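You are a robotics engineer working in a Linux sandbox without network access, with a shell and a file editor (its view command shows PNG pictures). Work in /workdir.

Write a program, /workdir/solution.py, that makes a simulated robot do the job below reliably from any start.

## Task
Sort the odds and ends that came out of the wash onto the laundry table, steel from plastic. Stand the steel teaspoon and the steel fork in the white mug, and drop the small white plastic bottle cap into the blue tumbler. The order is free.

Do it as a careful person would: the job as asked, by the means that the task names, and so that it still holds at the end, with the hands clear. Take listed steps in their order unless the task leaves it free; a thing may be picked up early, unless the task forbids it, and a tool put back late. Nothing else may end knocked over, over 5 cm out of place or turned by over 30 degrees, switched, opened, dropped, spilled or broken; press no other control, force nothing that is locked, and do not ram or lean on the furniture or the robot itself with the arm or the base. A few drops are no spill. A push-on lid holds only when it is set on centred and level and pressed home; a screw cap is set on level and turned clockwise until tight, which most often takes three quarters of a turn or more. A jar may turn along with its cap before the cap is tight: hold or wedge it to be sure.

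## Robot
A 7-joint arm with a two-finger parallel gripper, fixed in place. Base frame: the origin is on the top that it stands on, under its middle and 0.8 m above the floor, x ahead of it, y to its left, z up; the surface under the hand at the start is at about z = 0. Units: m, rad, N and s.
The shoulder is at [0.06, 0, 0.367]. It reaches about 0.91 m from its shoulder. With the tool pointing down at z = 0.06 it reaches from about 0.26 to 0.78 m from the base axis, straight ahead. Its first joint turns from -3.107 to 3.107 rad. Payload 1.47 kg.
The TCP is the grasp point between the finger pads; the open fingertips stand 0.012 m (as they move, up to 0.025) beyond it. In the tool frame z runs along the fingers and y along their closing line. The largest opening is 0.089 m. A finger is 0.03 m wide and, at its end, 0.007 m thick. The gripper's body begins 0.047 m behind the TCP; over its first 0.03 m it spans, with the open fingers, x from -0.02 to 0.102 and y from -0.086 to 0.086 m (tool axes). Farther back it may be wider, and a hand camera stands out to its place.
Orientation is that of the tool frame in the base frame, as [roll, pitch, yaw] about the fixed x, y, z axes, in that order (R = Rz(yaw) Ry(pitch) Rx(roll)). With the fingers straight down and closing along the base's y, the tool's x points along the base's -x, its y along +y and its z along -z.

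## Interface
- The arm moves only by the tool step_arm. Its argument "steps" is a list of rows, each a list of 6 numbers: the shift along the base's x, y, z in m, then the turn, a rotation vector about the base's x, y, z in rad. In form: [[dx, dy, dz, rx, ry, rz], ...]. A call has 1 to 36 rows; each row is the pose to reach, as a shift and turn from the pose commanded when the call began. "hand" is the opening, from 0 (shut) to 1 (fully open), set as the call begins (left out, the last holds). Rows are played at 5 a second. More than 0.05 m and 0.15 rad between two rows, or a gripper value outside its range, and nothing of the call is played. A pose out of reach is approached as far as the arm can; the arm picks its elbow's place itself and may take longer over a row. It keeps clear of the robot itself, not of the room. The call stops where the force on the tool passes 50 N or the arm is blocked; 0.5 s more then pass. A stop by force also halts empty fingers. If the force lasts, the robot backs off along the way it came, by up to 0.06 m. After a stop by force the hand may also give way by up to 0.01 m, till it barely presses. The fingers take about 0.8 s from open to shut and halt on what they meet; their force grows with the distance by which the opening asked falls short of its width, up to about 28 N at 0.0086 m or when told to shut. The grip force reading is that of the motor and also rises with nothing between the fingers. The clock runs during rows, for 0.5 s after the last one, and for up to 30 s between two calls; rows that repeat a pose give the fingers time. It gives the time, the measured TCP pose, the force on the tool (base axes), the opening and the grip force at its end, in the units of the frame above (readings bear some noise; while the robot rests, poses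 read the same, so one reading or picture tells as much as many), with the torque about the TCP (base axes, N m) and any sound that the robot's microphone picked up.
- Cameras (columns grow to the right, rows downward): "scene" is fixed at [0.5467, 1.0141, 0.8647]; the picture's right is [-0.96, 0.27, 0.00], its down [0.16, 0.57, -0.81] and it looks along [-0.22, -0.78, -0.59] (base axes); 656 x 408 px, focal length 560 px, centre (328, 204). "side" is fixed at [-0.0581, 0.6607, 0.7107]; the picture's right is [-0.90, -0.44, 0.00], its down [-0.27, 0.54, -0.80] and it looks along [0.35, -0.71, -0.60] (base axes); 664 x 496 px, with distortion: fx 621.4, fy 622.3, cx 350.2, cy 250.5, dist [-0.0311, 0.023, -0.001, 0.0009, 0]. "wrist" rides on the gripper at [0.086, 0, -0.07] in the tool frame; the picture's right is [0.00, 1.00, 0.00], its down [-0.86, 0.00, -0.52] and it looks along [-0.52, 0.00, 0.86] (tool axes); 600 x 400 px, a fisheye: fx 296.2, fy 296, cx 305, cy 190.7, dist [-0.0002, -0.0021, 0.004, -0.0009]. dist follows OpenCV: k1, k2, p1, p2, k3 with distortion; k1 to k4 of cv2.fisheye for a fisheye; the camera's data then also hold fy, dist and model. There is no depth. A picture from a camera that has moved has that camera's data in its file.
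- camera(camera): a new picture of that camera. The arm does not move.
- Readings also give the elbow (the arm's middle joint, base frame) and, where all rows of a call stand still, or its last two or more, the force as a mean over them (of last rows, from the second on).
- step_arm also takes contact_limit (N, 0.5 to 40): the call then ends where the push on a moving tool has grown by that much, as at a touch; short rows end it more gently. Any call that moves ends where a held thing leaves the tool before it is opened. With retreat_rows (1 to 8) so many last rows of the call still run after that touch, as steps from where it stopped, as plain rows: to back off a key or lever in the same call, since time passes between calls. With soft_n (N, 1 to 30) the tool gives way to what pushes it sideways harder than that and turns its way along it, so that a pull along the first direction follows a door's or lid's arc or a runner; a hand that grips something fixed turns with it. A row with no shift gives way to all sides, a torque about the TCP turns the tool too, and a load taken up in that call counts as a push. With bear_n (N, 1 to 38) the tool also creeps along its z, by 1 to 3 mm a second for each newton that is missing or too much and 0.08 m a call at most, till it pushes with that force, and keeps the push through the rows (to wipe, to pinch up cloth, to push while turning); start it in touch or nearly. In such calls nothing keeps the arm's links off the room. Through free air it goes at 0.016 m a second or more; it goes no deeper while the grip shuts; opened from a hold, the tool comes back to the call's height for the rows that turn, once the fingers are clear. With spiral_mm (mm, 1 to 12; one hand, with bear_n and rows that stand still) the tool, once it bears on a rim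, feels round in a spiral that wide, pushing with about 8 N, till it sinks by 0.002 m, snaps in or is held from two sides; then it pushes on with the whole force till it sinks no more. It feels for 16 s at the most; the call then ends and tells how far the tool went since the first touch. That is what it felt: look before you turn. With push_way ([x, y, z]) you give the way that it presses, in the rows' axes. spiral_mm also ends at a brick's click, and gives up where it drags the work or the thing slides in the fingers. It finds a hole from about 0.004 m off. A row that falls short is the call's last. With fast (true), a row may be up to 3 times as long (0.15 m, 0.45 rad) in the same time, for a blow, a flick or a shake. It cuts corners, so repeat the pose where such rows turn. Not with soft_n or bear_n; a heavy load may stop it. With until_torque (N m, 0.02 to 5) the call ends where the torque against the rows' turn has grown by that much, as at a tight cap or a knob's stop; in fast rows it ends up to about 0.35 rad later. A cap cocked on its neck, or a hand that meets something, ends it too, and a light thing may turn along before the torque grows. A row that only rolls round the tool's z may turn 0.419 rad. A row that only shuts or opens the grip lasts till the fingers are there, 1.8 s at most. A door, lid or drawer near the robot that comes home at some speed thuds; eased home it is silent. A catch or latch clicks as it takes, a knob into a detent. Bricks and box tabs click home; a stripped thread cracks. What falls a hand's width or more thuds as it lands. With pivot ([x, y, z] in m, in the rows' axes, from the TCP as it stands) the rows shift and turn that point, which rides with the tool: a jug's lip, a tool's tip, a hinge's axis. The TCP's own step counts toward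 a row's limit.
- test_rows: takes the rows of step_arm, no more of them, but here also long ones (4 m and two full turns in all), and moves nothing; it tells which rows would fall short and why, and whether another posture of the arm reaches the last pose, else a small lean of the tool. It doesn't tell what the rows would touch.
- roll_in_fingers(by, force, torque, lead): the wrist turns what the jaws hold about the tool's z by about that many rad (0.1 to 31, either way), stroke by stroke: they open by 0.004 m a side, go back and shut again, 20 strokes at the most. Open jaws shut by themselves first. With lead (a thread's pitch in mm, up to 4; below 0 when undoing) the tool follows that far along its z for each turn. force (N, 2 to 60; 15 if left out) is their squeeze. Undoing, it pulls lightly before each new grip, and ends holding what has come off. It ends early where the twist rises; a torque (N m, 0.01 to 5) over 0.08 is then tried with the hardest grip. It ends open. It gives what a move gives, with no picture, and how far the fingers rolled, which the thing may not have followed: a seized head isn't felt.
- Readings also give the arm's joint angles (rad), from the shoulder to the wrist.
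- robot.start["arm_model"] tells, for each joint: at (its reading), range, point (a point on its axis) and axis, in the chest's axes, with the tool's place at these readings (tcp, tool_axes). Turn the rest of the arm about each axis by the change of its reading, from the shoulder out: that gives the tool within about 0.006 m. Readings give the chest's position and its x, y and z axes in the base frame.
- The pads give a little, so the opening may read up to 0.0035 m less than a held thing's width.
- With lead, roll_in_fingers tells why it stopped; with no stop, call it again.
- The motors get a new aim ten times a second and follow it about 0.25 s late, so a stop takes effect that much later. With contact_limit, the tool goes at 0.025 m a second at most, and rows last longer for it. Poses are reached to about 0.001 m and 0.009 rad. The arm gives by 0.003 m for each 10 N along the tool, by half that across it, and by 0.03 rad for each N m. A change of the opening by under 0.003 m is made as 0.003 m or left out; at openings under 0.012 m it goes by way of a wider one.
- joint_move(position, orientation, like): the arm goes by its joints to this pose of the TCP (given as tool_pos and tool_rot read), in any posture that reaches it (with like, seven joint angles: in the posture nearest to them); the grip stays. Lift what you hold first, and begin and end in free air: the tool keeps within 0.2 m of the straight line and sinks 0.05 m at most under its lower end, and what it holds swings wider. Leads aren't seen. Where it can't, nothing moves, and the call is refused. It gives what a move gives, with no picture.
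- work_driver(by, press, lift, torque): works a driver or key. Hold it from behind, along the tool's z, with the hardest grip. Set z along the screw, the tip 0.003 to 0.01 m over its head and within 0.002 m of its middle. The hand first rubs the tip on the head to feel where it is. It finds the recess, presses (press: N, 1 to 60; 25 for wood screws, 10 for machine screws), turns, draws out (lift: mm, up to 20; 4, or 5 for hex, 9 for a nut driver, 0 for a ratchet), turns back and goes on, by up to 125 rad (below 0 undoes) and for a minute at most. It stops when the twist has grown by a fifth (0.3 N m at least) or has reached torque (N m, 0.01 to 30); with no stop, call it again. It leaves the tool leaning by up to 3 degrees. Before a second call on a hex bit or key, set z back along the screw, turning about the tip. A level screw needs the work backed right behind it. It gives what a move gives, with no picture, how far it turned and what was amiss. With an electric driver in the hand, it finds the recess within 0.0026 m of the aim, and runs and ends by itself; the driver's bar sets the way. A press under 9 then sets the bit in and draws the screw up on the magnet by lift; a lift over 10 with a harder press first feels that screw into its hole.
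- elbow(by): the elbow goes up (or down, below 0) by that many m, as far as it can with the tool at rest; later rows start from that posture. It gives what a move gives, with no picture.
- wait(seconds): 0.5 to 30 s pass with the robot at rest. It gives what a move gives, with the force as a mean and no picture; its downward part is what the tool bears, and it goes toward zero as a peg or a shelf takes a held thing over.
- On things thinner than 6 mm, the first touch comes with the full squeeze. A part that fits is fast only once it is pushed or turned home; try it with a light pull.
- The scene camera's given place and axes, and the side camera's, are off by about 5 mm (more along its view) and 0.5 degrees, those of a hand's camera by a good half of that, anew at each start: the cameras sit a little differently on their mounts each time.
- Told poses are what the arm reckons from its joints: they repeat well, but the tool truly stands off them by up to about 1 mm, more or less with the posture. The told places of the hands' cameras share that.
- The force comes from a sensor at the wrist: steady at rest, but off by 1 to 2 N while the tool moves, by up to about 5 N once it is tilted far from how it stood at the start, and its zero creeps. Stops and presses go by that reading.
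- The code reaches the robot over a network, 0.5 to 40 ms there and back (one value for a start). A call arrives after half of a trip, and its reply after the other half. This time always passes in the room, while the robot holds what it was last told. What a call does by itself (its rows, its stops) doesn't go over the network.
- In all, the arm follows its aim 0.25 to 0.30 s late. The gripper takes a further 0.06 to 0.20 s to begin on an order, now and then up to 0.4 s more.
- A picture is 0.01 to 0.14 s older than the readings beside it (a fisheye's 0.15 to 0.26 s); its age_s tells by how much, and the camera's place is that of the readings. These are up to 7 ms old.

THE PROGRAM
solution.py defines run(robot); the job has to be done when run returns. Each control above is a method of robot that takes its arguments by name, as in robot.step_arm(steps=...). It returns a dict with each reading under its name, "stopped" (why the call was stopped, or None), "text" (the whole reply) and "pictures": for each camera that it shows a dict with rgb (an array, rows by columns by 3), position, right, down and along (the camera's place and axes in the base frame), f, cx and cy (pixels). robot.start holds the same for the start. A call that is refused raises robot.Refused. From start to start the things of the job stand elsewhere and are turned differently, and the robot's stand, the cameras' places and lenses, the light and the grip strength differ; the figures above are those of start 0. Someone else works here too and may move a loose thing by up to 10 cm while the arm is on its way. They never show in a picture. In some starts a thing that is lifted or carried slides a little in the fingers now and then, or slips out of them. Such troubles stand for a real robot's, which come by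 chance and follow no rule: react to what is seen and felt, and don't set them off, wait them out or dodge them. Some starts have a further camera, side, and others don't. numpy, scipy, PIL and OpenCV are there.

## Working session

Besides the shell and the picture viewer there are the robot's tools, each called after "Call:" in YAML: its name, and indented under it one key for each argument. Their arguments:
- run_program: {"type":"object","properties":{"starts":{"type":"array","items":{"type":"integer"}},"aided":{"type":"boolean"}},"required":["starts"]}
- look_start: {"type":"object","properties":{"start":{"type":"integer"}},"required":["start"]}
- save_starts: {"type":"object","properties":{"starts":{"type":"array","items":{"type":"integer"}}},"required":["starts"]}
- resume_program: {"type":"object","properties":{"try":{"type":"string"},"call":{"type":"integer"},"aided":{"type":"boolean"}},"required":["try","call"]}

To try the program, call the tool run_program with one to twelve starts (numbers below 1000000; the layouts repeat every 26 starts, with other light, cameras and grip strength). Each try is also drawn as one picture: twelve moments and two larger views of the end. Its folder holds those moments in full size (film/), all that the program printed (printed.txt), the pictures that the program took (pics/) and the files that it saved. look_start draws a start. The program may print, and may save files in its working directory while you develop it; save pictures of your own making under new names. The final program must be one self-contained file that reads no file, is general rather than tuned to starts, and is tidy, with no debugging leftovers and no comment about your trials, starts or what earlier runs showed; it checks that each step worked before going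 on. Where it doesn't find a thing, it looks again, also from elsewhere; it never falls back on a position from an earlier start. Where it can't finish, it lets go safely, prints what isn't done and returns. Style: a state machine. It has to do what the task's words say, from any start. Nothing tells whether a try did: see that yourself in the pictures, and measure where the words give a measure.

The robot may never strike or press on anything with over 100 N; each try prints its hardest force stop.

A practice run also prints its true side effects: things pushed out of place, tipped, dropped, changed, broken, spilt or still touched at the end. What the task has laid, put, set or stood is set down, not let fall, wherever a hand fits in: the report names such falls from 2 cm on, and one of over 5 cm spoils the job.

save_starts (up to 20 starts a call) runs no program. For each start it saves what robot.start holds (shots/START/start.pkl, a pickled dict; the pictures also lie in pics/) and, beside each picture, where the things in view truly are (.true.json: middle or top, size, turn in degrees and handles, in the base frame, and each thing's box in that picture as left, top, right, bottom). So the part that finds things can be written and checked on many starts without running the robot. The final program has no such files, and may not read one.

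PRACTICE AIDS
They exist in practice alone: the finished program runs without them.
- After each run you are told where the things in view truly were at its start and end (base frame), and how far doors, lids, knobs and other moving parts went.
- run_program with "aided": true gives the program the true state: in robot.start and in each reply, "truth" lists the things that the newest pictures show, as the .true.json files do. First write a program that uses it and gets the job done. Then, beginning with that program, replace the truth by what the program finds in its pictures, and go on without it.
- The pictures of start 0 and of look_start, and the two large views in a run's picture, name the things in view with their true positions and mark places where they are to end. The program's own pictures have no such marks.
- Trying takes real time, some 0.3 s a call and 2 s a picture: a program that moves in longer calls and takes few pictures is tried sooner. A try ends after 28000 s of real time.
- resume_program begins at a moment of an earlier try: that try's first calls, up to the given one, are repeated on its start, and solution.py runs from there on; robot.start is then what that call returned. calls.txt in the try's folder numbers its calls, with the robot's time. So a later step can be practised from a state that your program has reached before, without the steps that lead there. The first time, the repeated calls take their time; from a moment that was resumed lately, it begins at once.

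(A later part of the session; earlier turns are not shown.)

```bash
cd /workdir && cat build.py sh.sh && wc -l solution.py src/*.py
```

```text
import glob,sys
parts=[open(f).read().rstrip('\n') for f in sorted(glob.glob('/workdir/src/*.py'))]
s='\n\n\n'.join(parts)+'\n'
for f in sys.argv[1:]: s+='\n\n'+open(f).read()
open('/workdir/solution.py','w').write(s)
#!/bin/bash
# short view of a log: sh.sh RUN [all]
f=$(ls -d /workdir/runs/$1* | tail -1)/log.txt
if [ "$2" = all ]; then grep -v 'camera wrist' $f | cut -c1-${3:-210}; else grep -E 'SETBACK|SLID|MOVED|HOLD|NOTE|blocked|leant|left' $f | cut -c1-${3:-210}; fi
  2310 solution.py
    37 src/0_head.py
   141 src/a_arm.py
   258 src/b_room.py
   174 src/c_things.py
   517 src/d_vision.py
   113 src/dd_eyes.py
   348 src/e_plans.py
   108 src/f_body.py
   509 src/g_job.py
  4515 total
```

```bash
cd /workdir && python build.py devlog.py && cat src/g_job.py
```

```text
# ---------------------------------------------------------------- the job

class State(Enum):
    START = auto()        # make out the table and get an overview
    CHOOSE = auto()       # pick the next thing to work on
    SEARCH = auto()       # look for whatever has no known place
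    AIM = auto()          # look into the mug or tumbler that the thing is meant for
    INSPECT = auto()      # look at the thing from close by
    APPROACH = auto()     # bring the hand over it
    DRAG = auto()         # pull it with the fingertips out of a place too tight for a grasp
    GRASP = auto()        # go down, shut the jaws and lift
    SHIFT = auto()        # skim a utensil to where there is room to seat it, or turn the tumbler back
    SEAT = auto()         # work its handle deeper in between the pads, and lift
    CARRY = auto()        # bring it over its vessel
    DELIVER = auto()      # put it in there
    VERIFY = auto()       # see that it is in
    SET_DOWN = auto()     # stand it up, or lay it where it can be taken better
    RECOVER = auto()      # come back to free air after a setback
    LET_GO = auto()       # lower it where it is and let go
    REVIEW = auto()       # take the hand away and look over the whole table


MAX_TRIES = 12            # for each thing
SLIP_SHARE = 0.25         # how much of a try a slip uses up, since it is no fault of the plan
MAX_MISHAPS = 7           # within one try
MAX_SHIFTS = 4            # for each utensil; after these it is carried in a plain pinch
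MAX_EMPTY_GRASPS = 2      # in a row; after these the thing is dragged to where the hand has more room
MAX_STEPS = 900
MAX_FALL = {"cap": 0.008, "fork": 0.024, "teaspoon": 0.035}      # how far short of its line's end each may be let go
# Places to search, as (u, distance from the wall), with the slants from which to look.
SEARCH_PLACES = ((0.27, 0.36, (0, 15)), (0.12, 0.13, (0, 15, 30)), (0.45, 0.15, (0, 15, 30)), (0.13, 0.3, (45,)),
                 (0.18, 0.45, (35, 50)), (0.52, 0.35, (0, 15)), (0.0, 0.15, (30, 45)))


class Job:
    """The state machine. Each state is the method of its name, and gives the next state."""

    def __init__(self, robot):
        self.body = Body(robot)
        self.start_pictures = robot.start["pictures"]
        self.room = self.eyes = self.planner = None
        self.name = None              # the thing in work
        self.hold = None              # how it is, or is about to be, held
        self.holding = False
        self.shifting = False         # whether it has to be set down again first
        self.unchecked = False        # whether it has left the hand and may be in its vessel
        self.line = None              # the poses that lead into its vessel
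        self.twist = 0.0              # how far standing the tumbler up has turned it about the vertical
        self.way_out = []             # the poses that lead from the work back to free air
        self.last_places = {}         # where each thing was when it was last seen or felt
        self.misses = []              # the poses at which the jaws got no hold
        self.empty_grasps = 0         # how many of those came in a row
        self.lifted, self.placed = set(), set()
        self.tries, self.shifts, self.mishaps = Counter(), Counter(), 0

    def run(self):
        state = State.START
        for step in range(MAX_STEPS + 1):
            if step == MAX_STEPS or self.mishaps > MAX_MISHAPS:
                break
            try:
                state = getattr(self, state.name.lower())()
            except Setback as setback:
                print(f"{self.name or 'table'}, {state.name.lower()}: {setback}")
                self.mishaps += 1
                state = State.RECOVER
            if state is None:
                break
        if self.holding:
            with suppress(Setback):
                self.let_go()
        for name, vessel in GOALS.items():
            print(f"The {name} is in the {vessel}." if name in self.placed
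                  else f"Not done: the {name} was not seen to be in the {vessel}.")

    # ---- looking

    @property
    def load(self):
        return self.hold.balls if self.holding else None

    @property
    def off_table(self):
        """The things that are not to be looked for on the table."""
        return self.placed | {self.name} if self.holding else self.placed

    def look(self, camera="wrist"):
        picture = self.body.picture(camera)
        return self.eyes.prepare(View(picture, self.body.balls(self.hold.cover if self.holding else None)))

    def watch(self, points, distance, slants, skip=(), unlike=None):
        """Brings the hand's camera before these points and looks. Gives the names of what it sees."""
        points = np.atleast_2d(points)
        for extra in (0, 0.06, -0.04, 0.12):
            if self.reach(viewpoints(self.room, points, distance + extra, slants, self.load, skip, unlike)):
                return self.eyes.observe(self.look(), self.off_table)
        return set()

    def close_look(self, name, distance, unlike=None):
        """Looks at a thing from close by, from elsewhere if need be, so that its place is known well."""
        first = self.room.things.get(name)
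        for slants in ((0, 10, 20, 35, 50) if unlike is None else (10, 20), (15, 30, 45), (0, 20, 40)):
            thing = self.room.things.get(name)
            if thing is None:
                break
            self.last_places[name] = thing.middle
            points = thing.points()[:12] if isinstance(thing, Utensil) else (thing.points()[::4] + thing.middle) / 2
            if name not in self.watch(points, distance, slants, (name,), unlike):
                unlike = self.eyes.views[-1]
            elif np.linalg.norm(self.room.things[name].middle - thing.middle) < 0.025:
                return
        self.room.things.pop(name, None)
        if first and len(first.sightings) < 2:
            self.eyes.phantoms[name].append(first)
        raise Setback(f"the {name} is not where it was")

    def look_inside(self, unlike=None):
        """Looks into the vessel of the thing in work, and notes what is in it. Whether that thing is."""
        room, goal = self.room, GOALS[self.name]
        self.close_look(goal, 0.29, unlike)
        view, vessel = self.eyes.views[-1], room.things[goal]
        inside = [name for name in GOALS if GOALS[name] == goal and name in self.placed]
        on_table = self.name in room.things and room.things[self.name].sightings and room.things[self.name].score > 0.82
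        if self.name in self.lifted and not self.holding and not on_table:
            inside.append(self.name)
        if goal == "mug":
            inside = find_standing(view, vessel, inside, room.standing)
            room.standing.update(inside)
        elif vessel.lying is not None or floor_contrast(view, vessel) < 0.8:
            inside = []
        for name in inside:
            room.things.pop(name, None)
            self.placed.add(name)
        return self.name in inside

    def vessel_is_there(self):
        """False if any camera shows that the vessel of the thing in work has been moved."""
        return all(self.eyes.still_there(self.look(camera), GOALS[self.name]) for camera in self.start_pictures)

    # ---- moving

    def options(self, candidates, opening, load, skip=(), near=None):
        """The candidates, each a line or a hold with its cost, that the arm can run; each with postures and cost."""
        candidates = list(candidates)
        lines = [plan.course if isinstance(plan, Hold) else plan for plan, _ in candidates]
        costs, near = [cost for _, cost in candidates], self.body.q if near is None else near
        for i, postures, cost in self.planner.options(lines, costs, near, opening, load, skip):
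            yield candidates[i][0], postures, cost

    def travel(self, posture, carefully=False):
        """Goes through free air to this posture, if there is a way. carefully: only low and over the open table."""
        landing = partial(self.room.landing_gap, skip=(GOALS.get(self.name),)) if carefully else None
        load = self.hold.sagging_balls if self.holding else None
        route = self.planner.route(self.body.q, posture, self.body.width, load, landing, 16 if carefully else 60)
        if route is None:
            return False
        for waypoint in route:
            self.body.swing(waypoint, 0.5 if self.holding else 1.2)
            self.check_grip()
        return True

    def reach(self, candidates, opening=None, skip=()):
        """Goes to the beginning of the best of these lines, and gives it; None if there is none."""
        best = list(islice(self.options(candidates, opening or self.body.width, self.load, skip), 4))
        for carefully in (True, False) if self.holding else (False,):
            for line, postures, cost in best:
                if (not carefully or cost < best[0][2] + 0.4) and self.travel(postures[0], carefully):
                    return line
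        return None

    @property
    def squeeze(self):
        """The opening to ask for: shut on steel, a little under its width on thin plastic."""
        return 0.0 if isinstance(self.hold.thing, Utensil) else self.hold.width - 0.006

    @property
    def opening(self):
        """The opening with which the fingers go round the thing in work."""
        return {"cap": CAP_OPENING, "tumbler": MAX_OPENING}.get(self.name, PINCH_OPENING)

    @property
    def jaws_empty(self):
        return self.body.width < self.squeeze + 0.001

    def check_grip(self):
        if self.holding:
            if self.jaws_empty:
                raise Setback("it slipped out of the fingers")
            self.last_places[self.name] = apply(self.body.tool, self.hold.spine.mean(0)) * (1, 1, 0)

    def descend(self, line, slow, beyond):
        """Runs the line till it touches, slowly at its end and beyond. Gives how far it stayed above the end."""
        self.way_out = line[-2::-1]
        end, way = line[-1], unit(line[-1][:3, 3] - line[-2][:3, 3])
        if not self.body.slide(line[:-1] + [shifted(end, -way * slow)], contact_limit=3.5):
            self.body.slide([shifted(end, way * beyond)], step=0.0015, contact_limit=2.5)
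        self.check_grip()
        return self.body.tool[2, 3] - end[2, 3]

    def rise(self):
        """Back along the line to free air."""
        ahead, self.way_out = [T for T in self.way_out if T[2, 3] > self.body.tool[2, 3] + 0.001], []
        if ahead:
            self.body.move(ahead)

    def release(self):
        self.body.grip(self.opening)
        self.holding = False
        self.body.call("wait", seconds=0.5)
        self.rise()

    def release_on_table(self):
        self.room.things[self.name] = self.hold.set_down_at(self.body.tool)
        if self.name == "tumbler":
            self.twist = wrapped(self.twist + self.hold.twist_at(self.body.tool))
        self.release()

    # ---- the states

    def start(self):
        views = [View(picture, self.body.balls()) for picture in self.start_pictures.values()]
        for _ in range(3):
            angle, distance, votes = find_wall(views)
            if votes > 8:
                break
            self.body.swing(self.body.q - np.eye(7)[6] * np.copysign(2.0, self.body.q[6]))
            views.append(View(self.body.picture("wrist"), self.body.balls()))
        else:
            raise Setback("the table cannot be made out")
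        self.room = Room(angle, distance)
        self.eyes, self.planner = Eyes(self.room), Planner(self.body.arm, self.room)
        self.room.tray = find_tray([self.eyes.prepare(view) for view in views], self.room)
        for view in sorted(views, key=lambda view: not view.fisheye):
            self.eyes.observe(view)
        for u in (0.28, 0.2):
            self.watch(self.room.to_base(u, self.room.wall - 0.22), 0.36, (0, 15), unlike=self.eyes.views[-1])
        return State.CHOOSE

    def choose(self):
        todo = [name for name in GOALS if name not in self.placed and self.tries[name] < MAX_TRIES]
        if not todo:
            return State.REVIEW
        self.name = min(todo, key=lambda name: self.tries[name] // 4)
        self.planner.whim = 0.25 * min(4, max(0, self.tries[self.name] - 1))
        self.tries[self.name] += 1
        self.mishaps, self.unchecked = 0, False
        return State.SEARCH

    def search(self):
        things, room = self.room.things, self.room

        def missing():
            return [name for name in SHAPES if name not in self.off_table
                    and (name == self.name or self.tries[name] < MAX_TRIES)
                    and (name not in things or not things[name].sightings)]

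        hints = [things[name].middle if name in things else self.last_places.get(name) for name in missing()]
        places = [(hint, (0, 15, 30, 45)) for hint in hints if hint is not None]
        places += [(room.to_base(u, room.wall - from_wall), slants) for u, from_wall, slants in SEARCH_PLACES]
        for place, slants in places:
            if not missing():
                break
            self.watch(place, 0.33, slants, SHAPES.keys() - VESSELS)
            for camera in self.start_pictures:
                if camera != "wrist" and any(name not in things for name in missing()):
                    self.eyes.observe(self.look(camera), self.off_table)
        if GOALS[self.name] in things and (self.holding or self.name in things):
            return State.AIM
        self.tries[self.name] += 3
        for phantoms in self.eyes.phantoms.values():
            phantoms.clear()
        if GOALS[self.name] in things and self.name in self.lifted:
            return State.VERIFY
        raise Setback(f"the {self.name if GOALS[self.name] in things else GOALS[self.name]} is nowhere to be seen")

    def aim(self):
        if self.look_inside():
            return State.CHOOSE
        vessel = GOALS[self.name]
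        askew = vessel == "tumbler" and abs(self.twist) > 0.2 and self.tries[self.name] < MAX_TRIES / 2
        if self.room.things[vessel].lying is None and not askew:
            return State.CARRY if self.holding else State.INSPECT
        if self.holding:
            return State.SET_DOWN
        self.name = vessel
        return State.APPROACH

    def inspect(self):
        self.close_look(self.name, 0.25)
        return State.APPROACH

    def takes(self, candidates, count):
        """The best of these holds that the arm can run. One that is like a hold that has missed costs more."""
        def like(T, other):
            return np.linalg.norm((T - other)[:3, 3]) < 0.03 and np.linalg.norm((T - other)[:3, :3]) < 0.4

        candidates = ((hold, cost + 1.5 * sum(like(hold.line[-1], miss) for miss in self.misses))
                      for hold, cost in candidates)
        return islice(self.options(candidates, self.opening, None, (self.name,)), count)

    def varied_takes(self, candidates):
        """Like takes, for six holds at most, each with another tilt of the hand."""
        tilts = []
        for hold, postures, cost in self.takes(candidates, 60):
            if len(tilts) < 6 and not any(np.allclose(hold.line[-1][:3, :3], tilt) for tilt in tilts):
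                tilts.append(hold.line[-1][:3, :3])
                yield hold, postures, cost

    def holds_for_mug(self, candidates):
        """Those of these holds from which the utensil can be stood in the mug, best first."""
        plans, skip = [], (self.name, "in mug")
        for hold, postures, cost in self.varied_takes(candidates):
            ways_in = self.options(into_mug(hold, self.room), self.opening, hold.balls, skip, postures[-1])
            plans += [(cost + more, hold, postures) for _, _, more in islice(ways_in, 1)]
        return [(hold, postures, False) for _, hold, postures in sorted(plans, key=lambda plan: plan[0])]

    def holds_for_shift(self, utensil):
        """Holds that skim the utensil to a place where it can be seated, best first."""
        room, name = self.room, self.name
        seatings = ((hold, cost + more) for new, cost in free_places(room, name, utensil)
                    for hold, more in seated_holds(room, name, new))
        places = {}
        for hold, _, cost in self.takes(seatings, 100):
            places.setdefault((hold.thing.at, hold.thing.yaw), (hold.thing, cost))
        candidates = ((shift, cost + more) for hold, _, cost in self.varied_takes(shifting_holds(room, name, utensil))
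                      for shift, more in shifts(room, name, hold, places.values()))
        return [(hold, postures, True) for hold, postures, _ in self.takes(candidates, 3)]

    def holds(self):
        """The ways to take the thing in work, best first, with their postures and whether they only shift it."""
        room, name, thing = self.room, self.name, self.room.things[self.name]
        if isinstance(thing, Utensil):
            yield from self.holds_for_mug(seated_holds(room, name, thing))
            if self.shifts[name] < MAX_SHIFTS:
                yield from self.holds_for_shift(thing)
            yield from self.holds_for_mug(handle_holds(room, name, thing))
        if name == "tumbler":
            others = turning_holds(thing, -self.twist) if thing.lying is None else lying_holds(room, name, thing)
        else:
            others = (cap_holds if name == "cap" else shifting_holds)(room, name, thing)
        for hold, postures, _ in self.takes(others, 4):
            yield hold, postures, name != "cap"

    def approach(self):
        if not all(name in self.room.things for name in (self.name, GOALS.get(self.name, self.name))):
            raise Setback("its vessel is not where it was")
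        if self.empty_grasps >= MAX_EMPTY_GRASPS:
            self.empty_grasps = 0
            return State.DRAG
        self.body.grip(self.opening)
        for self.hold, postures, self.shifting in self.holds():
            if self.travel(postures[0]):
                break
        else:
            return State.DRAG
        old = self.room.things[self.name]
        self.eyes.observe(self.look(), self.placed)
        new = self.room.things.get(self.name)
        if new is None or has_moved(old, new):
            raise Setback("it has been moved")
        self.hold = self.hold.shifted(new.middle - old.middle)
        if self.planner.hand_gap(np.array(self.hold.course), self.opening, None, (self.name,)).min() < -0.003:
            raise Setback("the way to it is not clear")
        return State.GRASP

    def drag(self):
        thing, free_push = self.room.things[self.name], self.body.push
        self.body.grip(0.0)
        line = None if thing.is_vessel else self.reach(drags(self.room, self.name), skip=(self.name,))
        if not line:
            raise Setback("the hand has no way to it")
        middle = len(line) // 2
        if self.descend(line[:middle], 0.007, 0.0) > 0.008:
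            raise Setback("something is in the way")
        self.body.bear_down(free_push)
        shift = line[middle + 1][:3, 3] - line[middle - 1][:3, 3]
        self.room.things[self.name] = replace(thing, at=tuple(thing.at + shift[:2]), error=0.03, sightings=())
        if not self.body.slide([shifted(self.body.tool, shift)], step=0.004, bear_n=4, push_way=[0, 0, -1]):
            self.way_out = line[middle + 2:]
        self.rise()
        return State.CHOOSE

    def grasp(self):
        line, free_push, flat = self.hold.line, self.body.push, isinstance(self.hold.thing, Utensil)
        thing = self.room.things[self.name] = replace(self.room.things[self.name], error=0.01, sightings=())
        found_again = any(np.linalg.norm((line[-1] - miss)[:3, 3]) < 0.03 for miss in self.misses)
        self.misses.append(line[-1])
        if self.descend(line, 0.007, -0.001 if flat else 0.0) > 0.012:
            raise Setback("something is in the way")
        if flat:
            self.body.bear_down(free_push)
            if not (found_again or lies_there(self.look(), self.room, thing)):
                raise Setback("it has been moved")
            if line[-1][2, 2] > -0.99:
                self.body.close_in(self.hold.width + 0.007, free_push)
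        self.body.grip(self.squeeze)
        if self.jaws_empty or self.body.width > self.hold.width + 0.004:
            self.empty_grasps += 1
            raise Setback(f"the jaws shut to {self.body.width:.4f} m, not to {self.hold.width:.4f} m")
        self.misses.pop()
        self.empty_grasps = 0
        self.lifted.add(self.name)
        self.holding = True
        del self.room.things[self.name]
        if self.hold.onward:
            self.hold = replace(self.hold, onward=self.hold.shifted((self.body.tool - line[-1])[:3, 3]).onward)
            return State.SHIFT if self.shifting else State.SEAT
        self.rise()
        self.check_grip()
        return State.SET_DOWN if self.shifting else State.CARRY

    def shift(self):
        *across, end = self.hold.onward[:-3]
        way_back, self.way_out = self.way_out, self.hold.onward[-3:]
        self.shifts[self.name] += 1
        stopped = self.body.slide(across[:1]) or self.body.slide(across[1:], contact_limit=6)
        self.check_grip()
        if stopped or np.linalg.norm((self.body.tool - across[-1])[:3, 3]) > 0.006:
            self.way_out = way_back
            raise Setback(f"it could not be shifted: {stopped or 'out of reach'}")
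        self.body.slide([shifted(end, -0.003 * UP)], step=0.002, contact_limit=2.5)
        self.release_on_table()
        self.tries[self.name] -= 1
        return State.CHOOSE

    def seat(self):
        self.way_out = self.hold.onward[-3:]
        self.body.move(self.hold.onward, step=0.01, within=0.008)
        self.way_out = []
        self.check_grip()
        return State.CARRY

    def carry(self):
        vessel = GOALS[self.name]
        if vessel not in self.room.things or not self.room.things[vessel].sightings:
            return State.SEARCH
        lines = over_tumbler(self.hold, self.room) if self.name == "cap" else into_mug(self.hold, self.room)
        self.line = self.reach(lines, self.opening, ("in " + vessel,))
        if not self.line:
            raise Setback(f"the hand has no way to the {vessel}")
        return State.DELIVER if self.vessel_is_there() else State.SEARCH

    def deliver(self):
        self.check_grip()
        if self.name != "cap":
            top, bottom = apply(self.line[-1], self.hold.spine) - self.room.things["mug"].grip_spot
            self.room.standing[self.name] = Standing(bottom, top)
        if self.descend(self.line, 0.015, 0.0 if self.name == "cap" else 0.006) > MAX_FALL[self.name]:
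            self.shifting = True
            raise Setback(f"it got stuck on its way into the {GOALS[self.name]}")
        if not self.vessel_is_there():
            raise Setback(f"the {GOALS[self.name]} has been moved")
        self.unchecked = True
        self.release()
        return State.VERIFY

    def verify(self):
        self.unchecked = False
        if self.look_inside() or (self.name not in self.room.things and self.look_inside(self.eyes.views[-1])):
            return State.CHOOSE
        self.room.standing.pop(self.name, None)
        raise Setback(f"it is not to be seen in the {GOALS[self.name]}")

    def set_down(self):
        lines = (upright_on_table if self.name == "tumbler" else onto_free_place)(self.room, self.name, self.hold)
        line = self.reach(lines, self.opening)
        if not line:
            raise Setback("there is no free place for it")
        if self.descend(line, 0.015, 0.008) > (0.02 if isinstance(self.hold.thing, Round) else 0.045):
            raise Setback("something is in the way")
        self.release_on_table()
        return State.CHOOSE

    def recover(self):
        if self.room is None:
            return None
        if self.holding and self.jaws_empty:
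            self.holding, self.unchecked = False, True
            self.tries[self.name] -= 1 - SLIP_SHARE
        elif self.way_out and not self.holding:
            self.body.grip(self.opening)
        self.rise()
        if self.holding:
            self.room.standing.pop(self.name, None)
            if self.mishaps > 4:
                return State.LET_GO
            return State.SET_DOWN if self.shifting or self.mishaps > 2 else State.CARRY
        vessel = self.room.things.get(GOALS.get(self.name))
        if self.unchecked and vessel and np.linalg.norm(self.body.tool[:2, 3] - vessel.at) < 0.15:
            return State.VERIFY
        return State.CHOOSE

    def let_go(self):
        T = self.body.tool
        self.descend([T, shifted(T, -UP * lowest(T, self.opening, self.load))], 0.015, 0.004)
        self.release()
        return State.CHOOSE

    def review(self):
        self.watch(self.room.to_base(0.26, self.room.wall - 0.25), 0.42, (0, 15, 30))
        strays = self.eyes.observe(self.look()) & self.placed
        for name in strays:
            self.placed.remove(name)
            self.room.standing.pop(name, None)
        return State.CHOOSE if any(self.tries[name] < MAX_TRIES for name in strays) else None


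def run(robot):
    Job(robot).run()
```

Call:
run_program:
  starts: [2005]
  aided: true

```text
start 2005: the program ran to its end; ended at 373 s after 228 calls; force stops 0; side effects: tumbler was pushed out of place; picture: runs/058_start2005/film.png
truly, at the start (base frame, m): teaspoon middle [0.225, 0.286, 0.002], turned 49.0 degrees; fork middle [0.328, 0.494, 0.002], turned -107.0 degrees; bottle cap middle [0.18, 0.115, 0.008], turned -172.0 degrees; plastic tumbler middle [0.059, 0.315, 0.032], turned 172.0 degrees; pillowcase middle [0.088, 0.653, 0.009], its own corners [[0.229, 0.49, 0.009], [0.232, 0.788, 0.015], [-0.034, 0.805, 0.009], [-0.038, 0.506, 0.011]], 100% lying open
truly, at the end (base frame, m): teaspoon middle [0.384, 0.31, 0.06], turned 149.0 degrees; fork middle [0.406, 0.314, 0.087], turned -180.0 degrees; bottle cap middle [0.049, 0.289, 0.012], turned -81.0 degrees; plastic tumbler middle [0.052, 0.285, 0.053], turned 146.0 degrees; enamel mug middle [0.38, 0.3, 0.043], turned -92.0 degrees; clothes peg middle [0.227, -0.046, 0.009], turned -87.0 degrees; peg jaw middle [0.218, -0.046, 0.009], turned to -0.0 degrees (shut 0.0, open 18.0); clothes peg middle [0.248, -0.046, 0.009], turned 93.0 degrees; peg jaw middle [0.257, -0.046, 0.009], turned to -0.0 degrees (shut 0.0, open 18.0); clothes peg middle [0.279, -0.046, 0.009], turned 93.0 degrees; peg jaw middle [0.288, -0.046, 0.009], turned to -0.0 degrees (shut 0.0, open 18.0); peg jaw middle [0.311, -0.046, 0.009], turned to -0.0 degrees (shut 0.0, open 18.0); clothes peg middle [0.32, -0.046, 0.009], turned -86.0 degrees; clothes peg middle [0.341, -0.046, 0.009], turned 94.0 degrees; peg jaw middle [0.35, -0.045, 0.009], turned to -0.0 degrees (shut 0.0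, open 18.0); clothes peg middle [0.372, -0.046, 0.009], turned 87.0 degrees
truly, parts that move: peg jaw turns from 0 (shut) to 18 (open) degrees: -0 at the start, -0 to -0 on the way, -0 at the end; peg jaw turns from 0 (shut) to 18 (open) degrees: -0 at the start, -0 to -0 on the way, -0 at the end; peg jaw turns from 0 (shut) to 18 (open) degrees: -0 at the start, -0 to -0 on the way, -0 at the end; peg jaw turns from 0 (shut) to 18 (open) degrees: -0 at the start, -0 to -0 on the way, -0 at the end; peg jaw turns from 0 (shut) to 18 (open) degrees: -0 at the start, -0 to -0 on the way, -0 at the end; peg jaw turns from 0 (shut) to 18 (open) degrees: -0 at the start, -0 to -0 on the way, -0 at the end; peg jaw turns from 0 (shut) to 18 (open) degrees: -0 at the start, -0 to -0 on the way, -0 at the end; peg jaw turns from 0 (shut) to 18 (open) degrees: -0 at the start, -0 to -0 on the way, -0 at the end
The cap is in the tumbler.
The fork is in the mug.
The teaspoon is in the mug.
```

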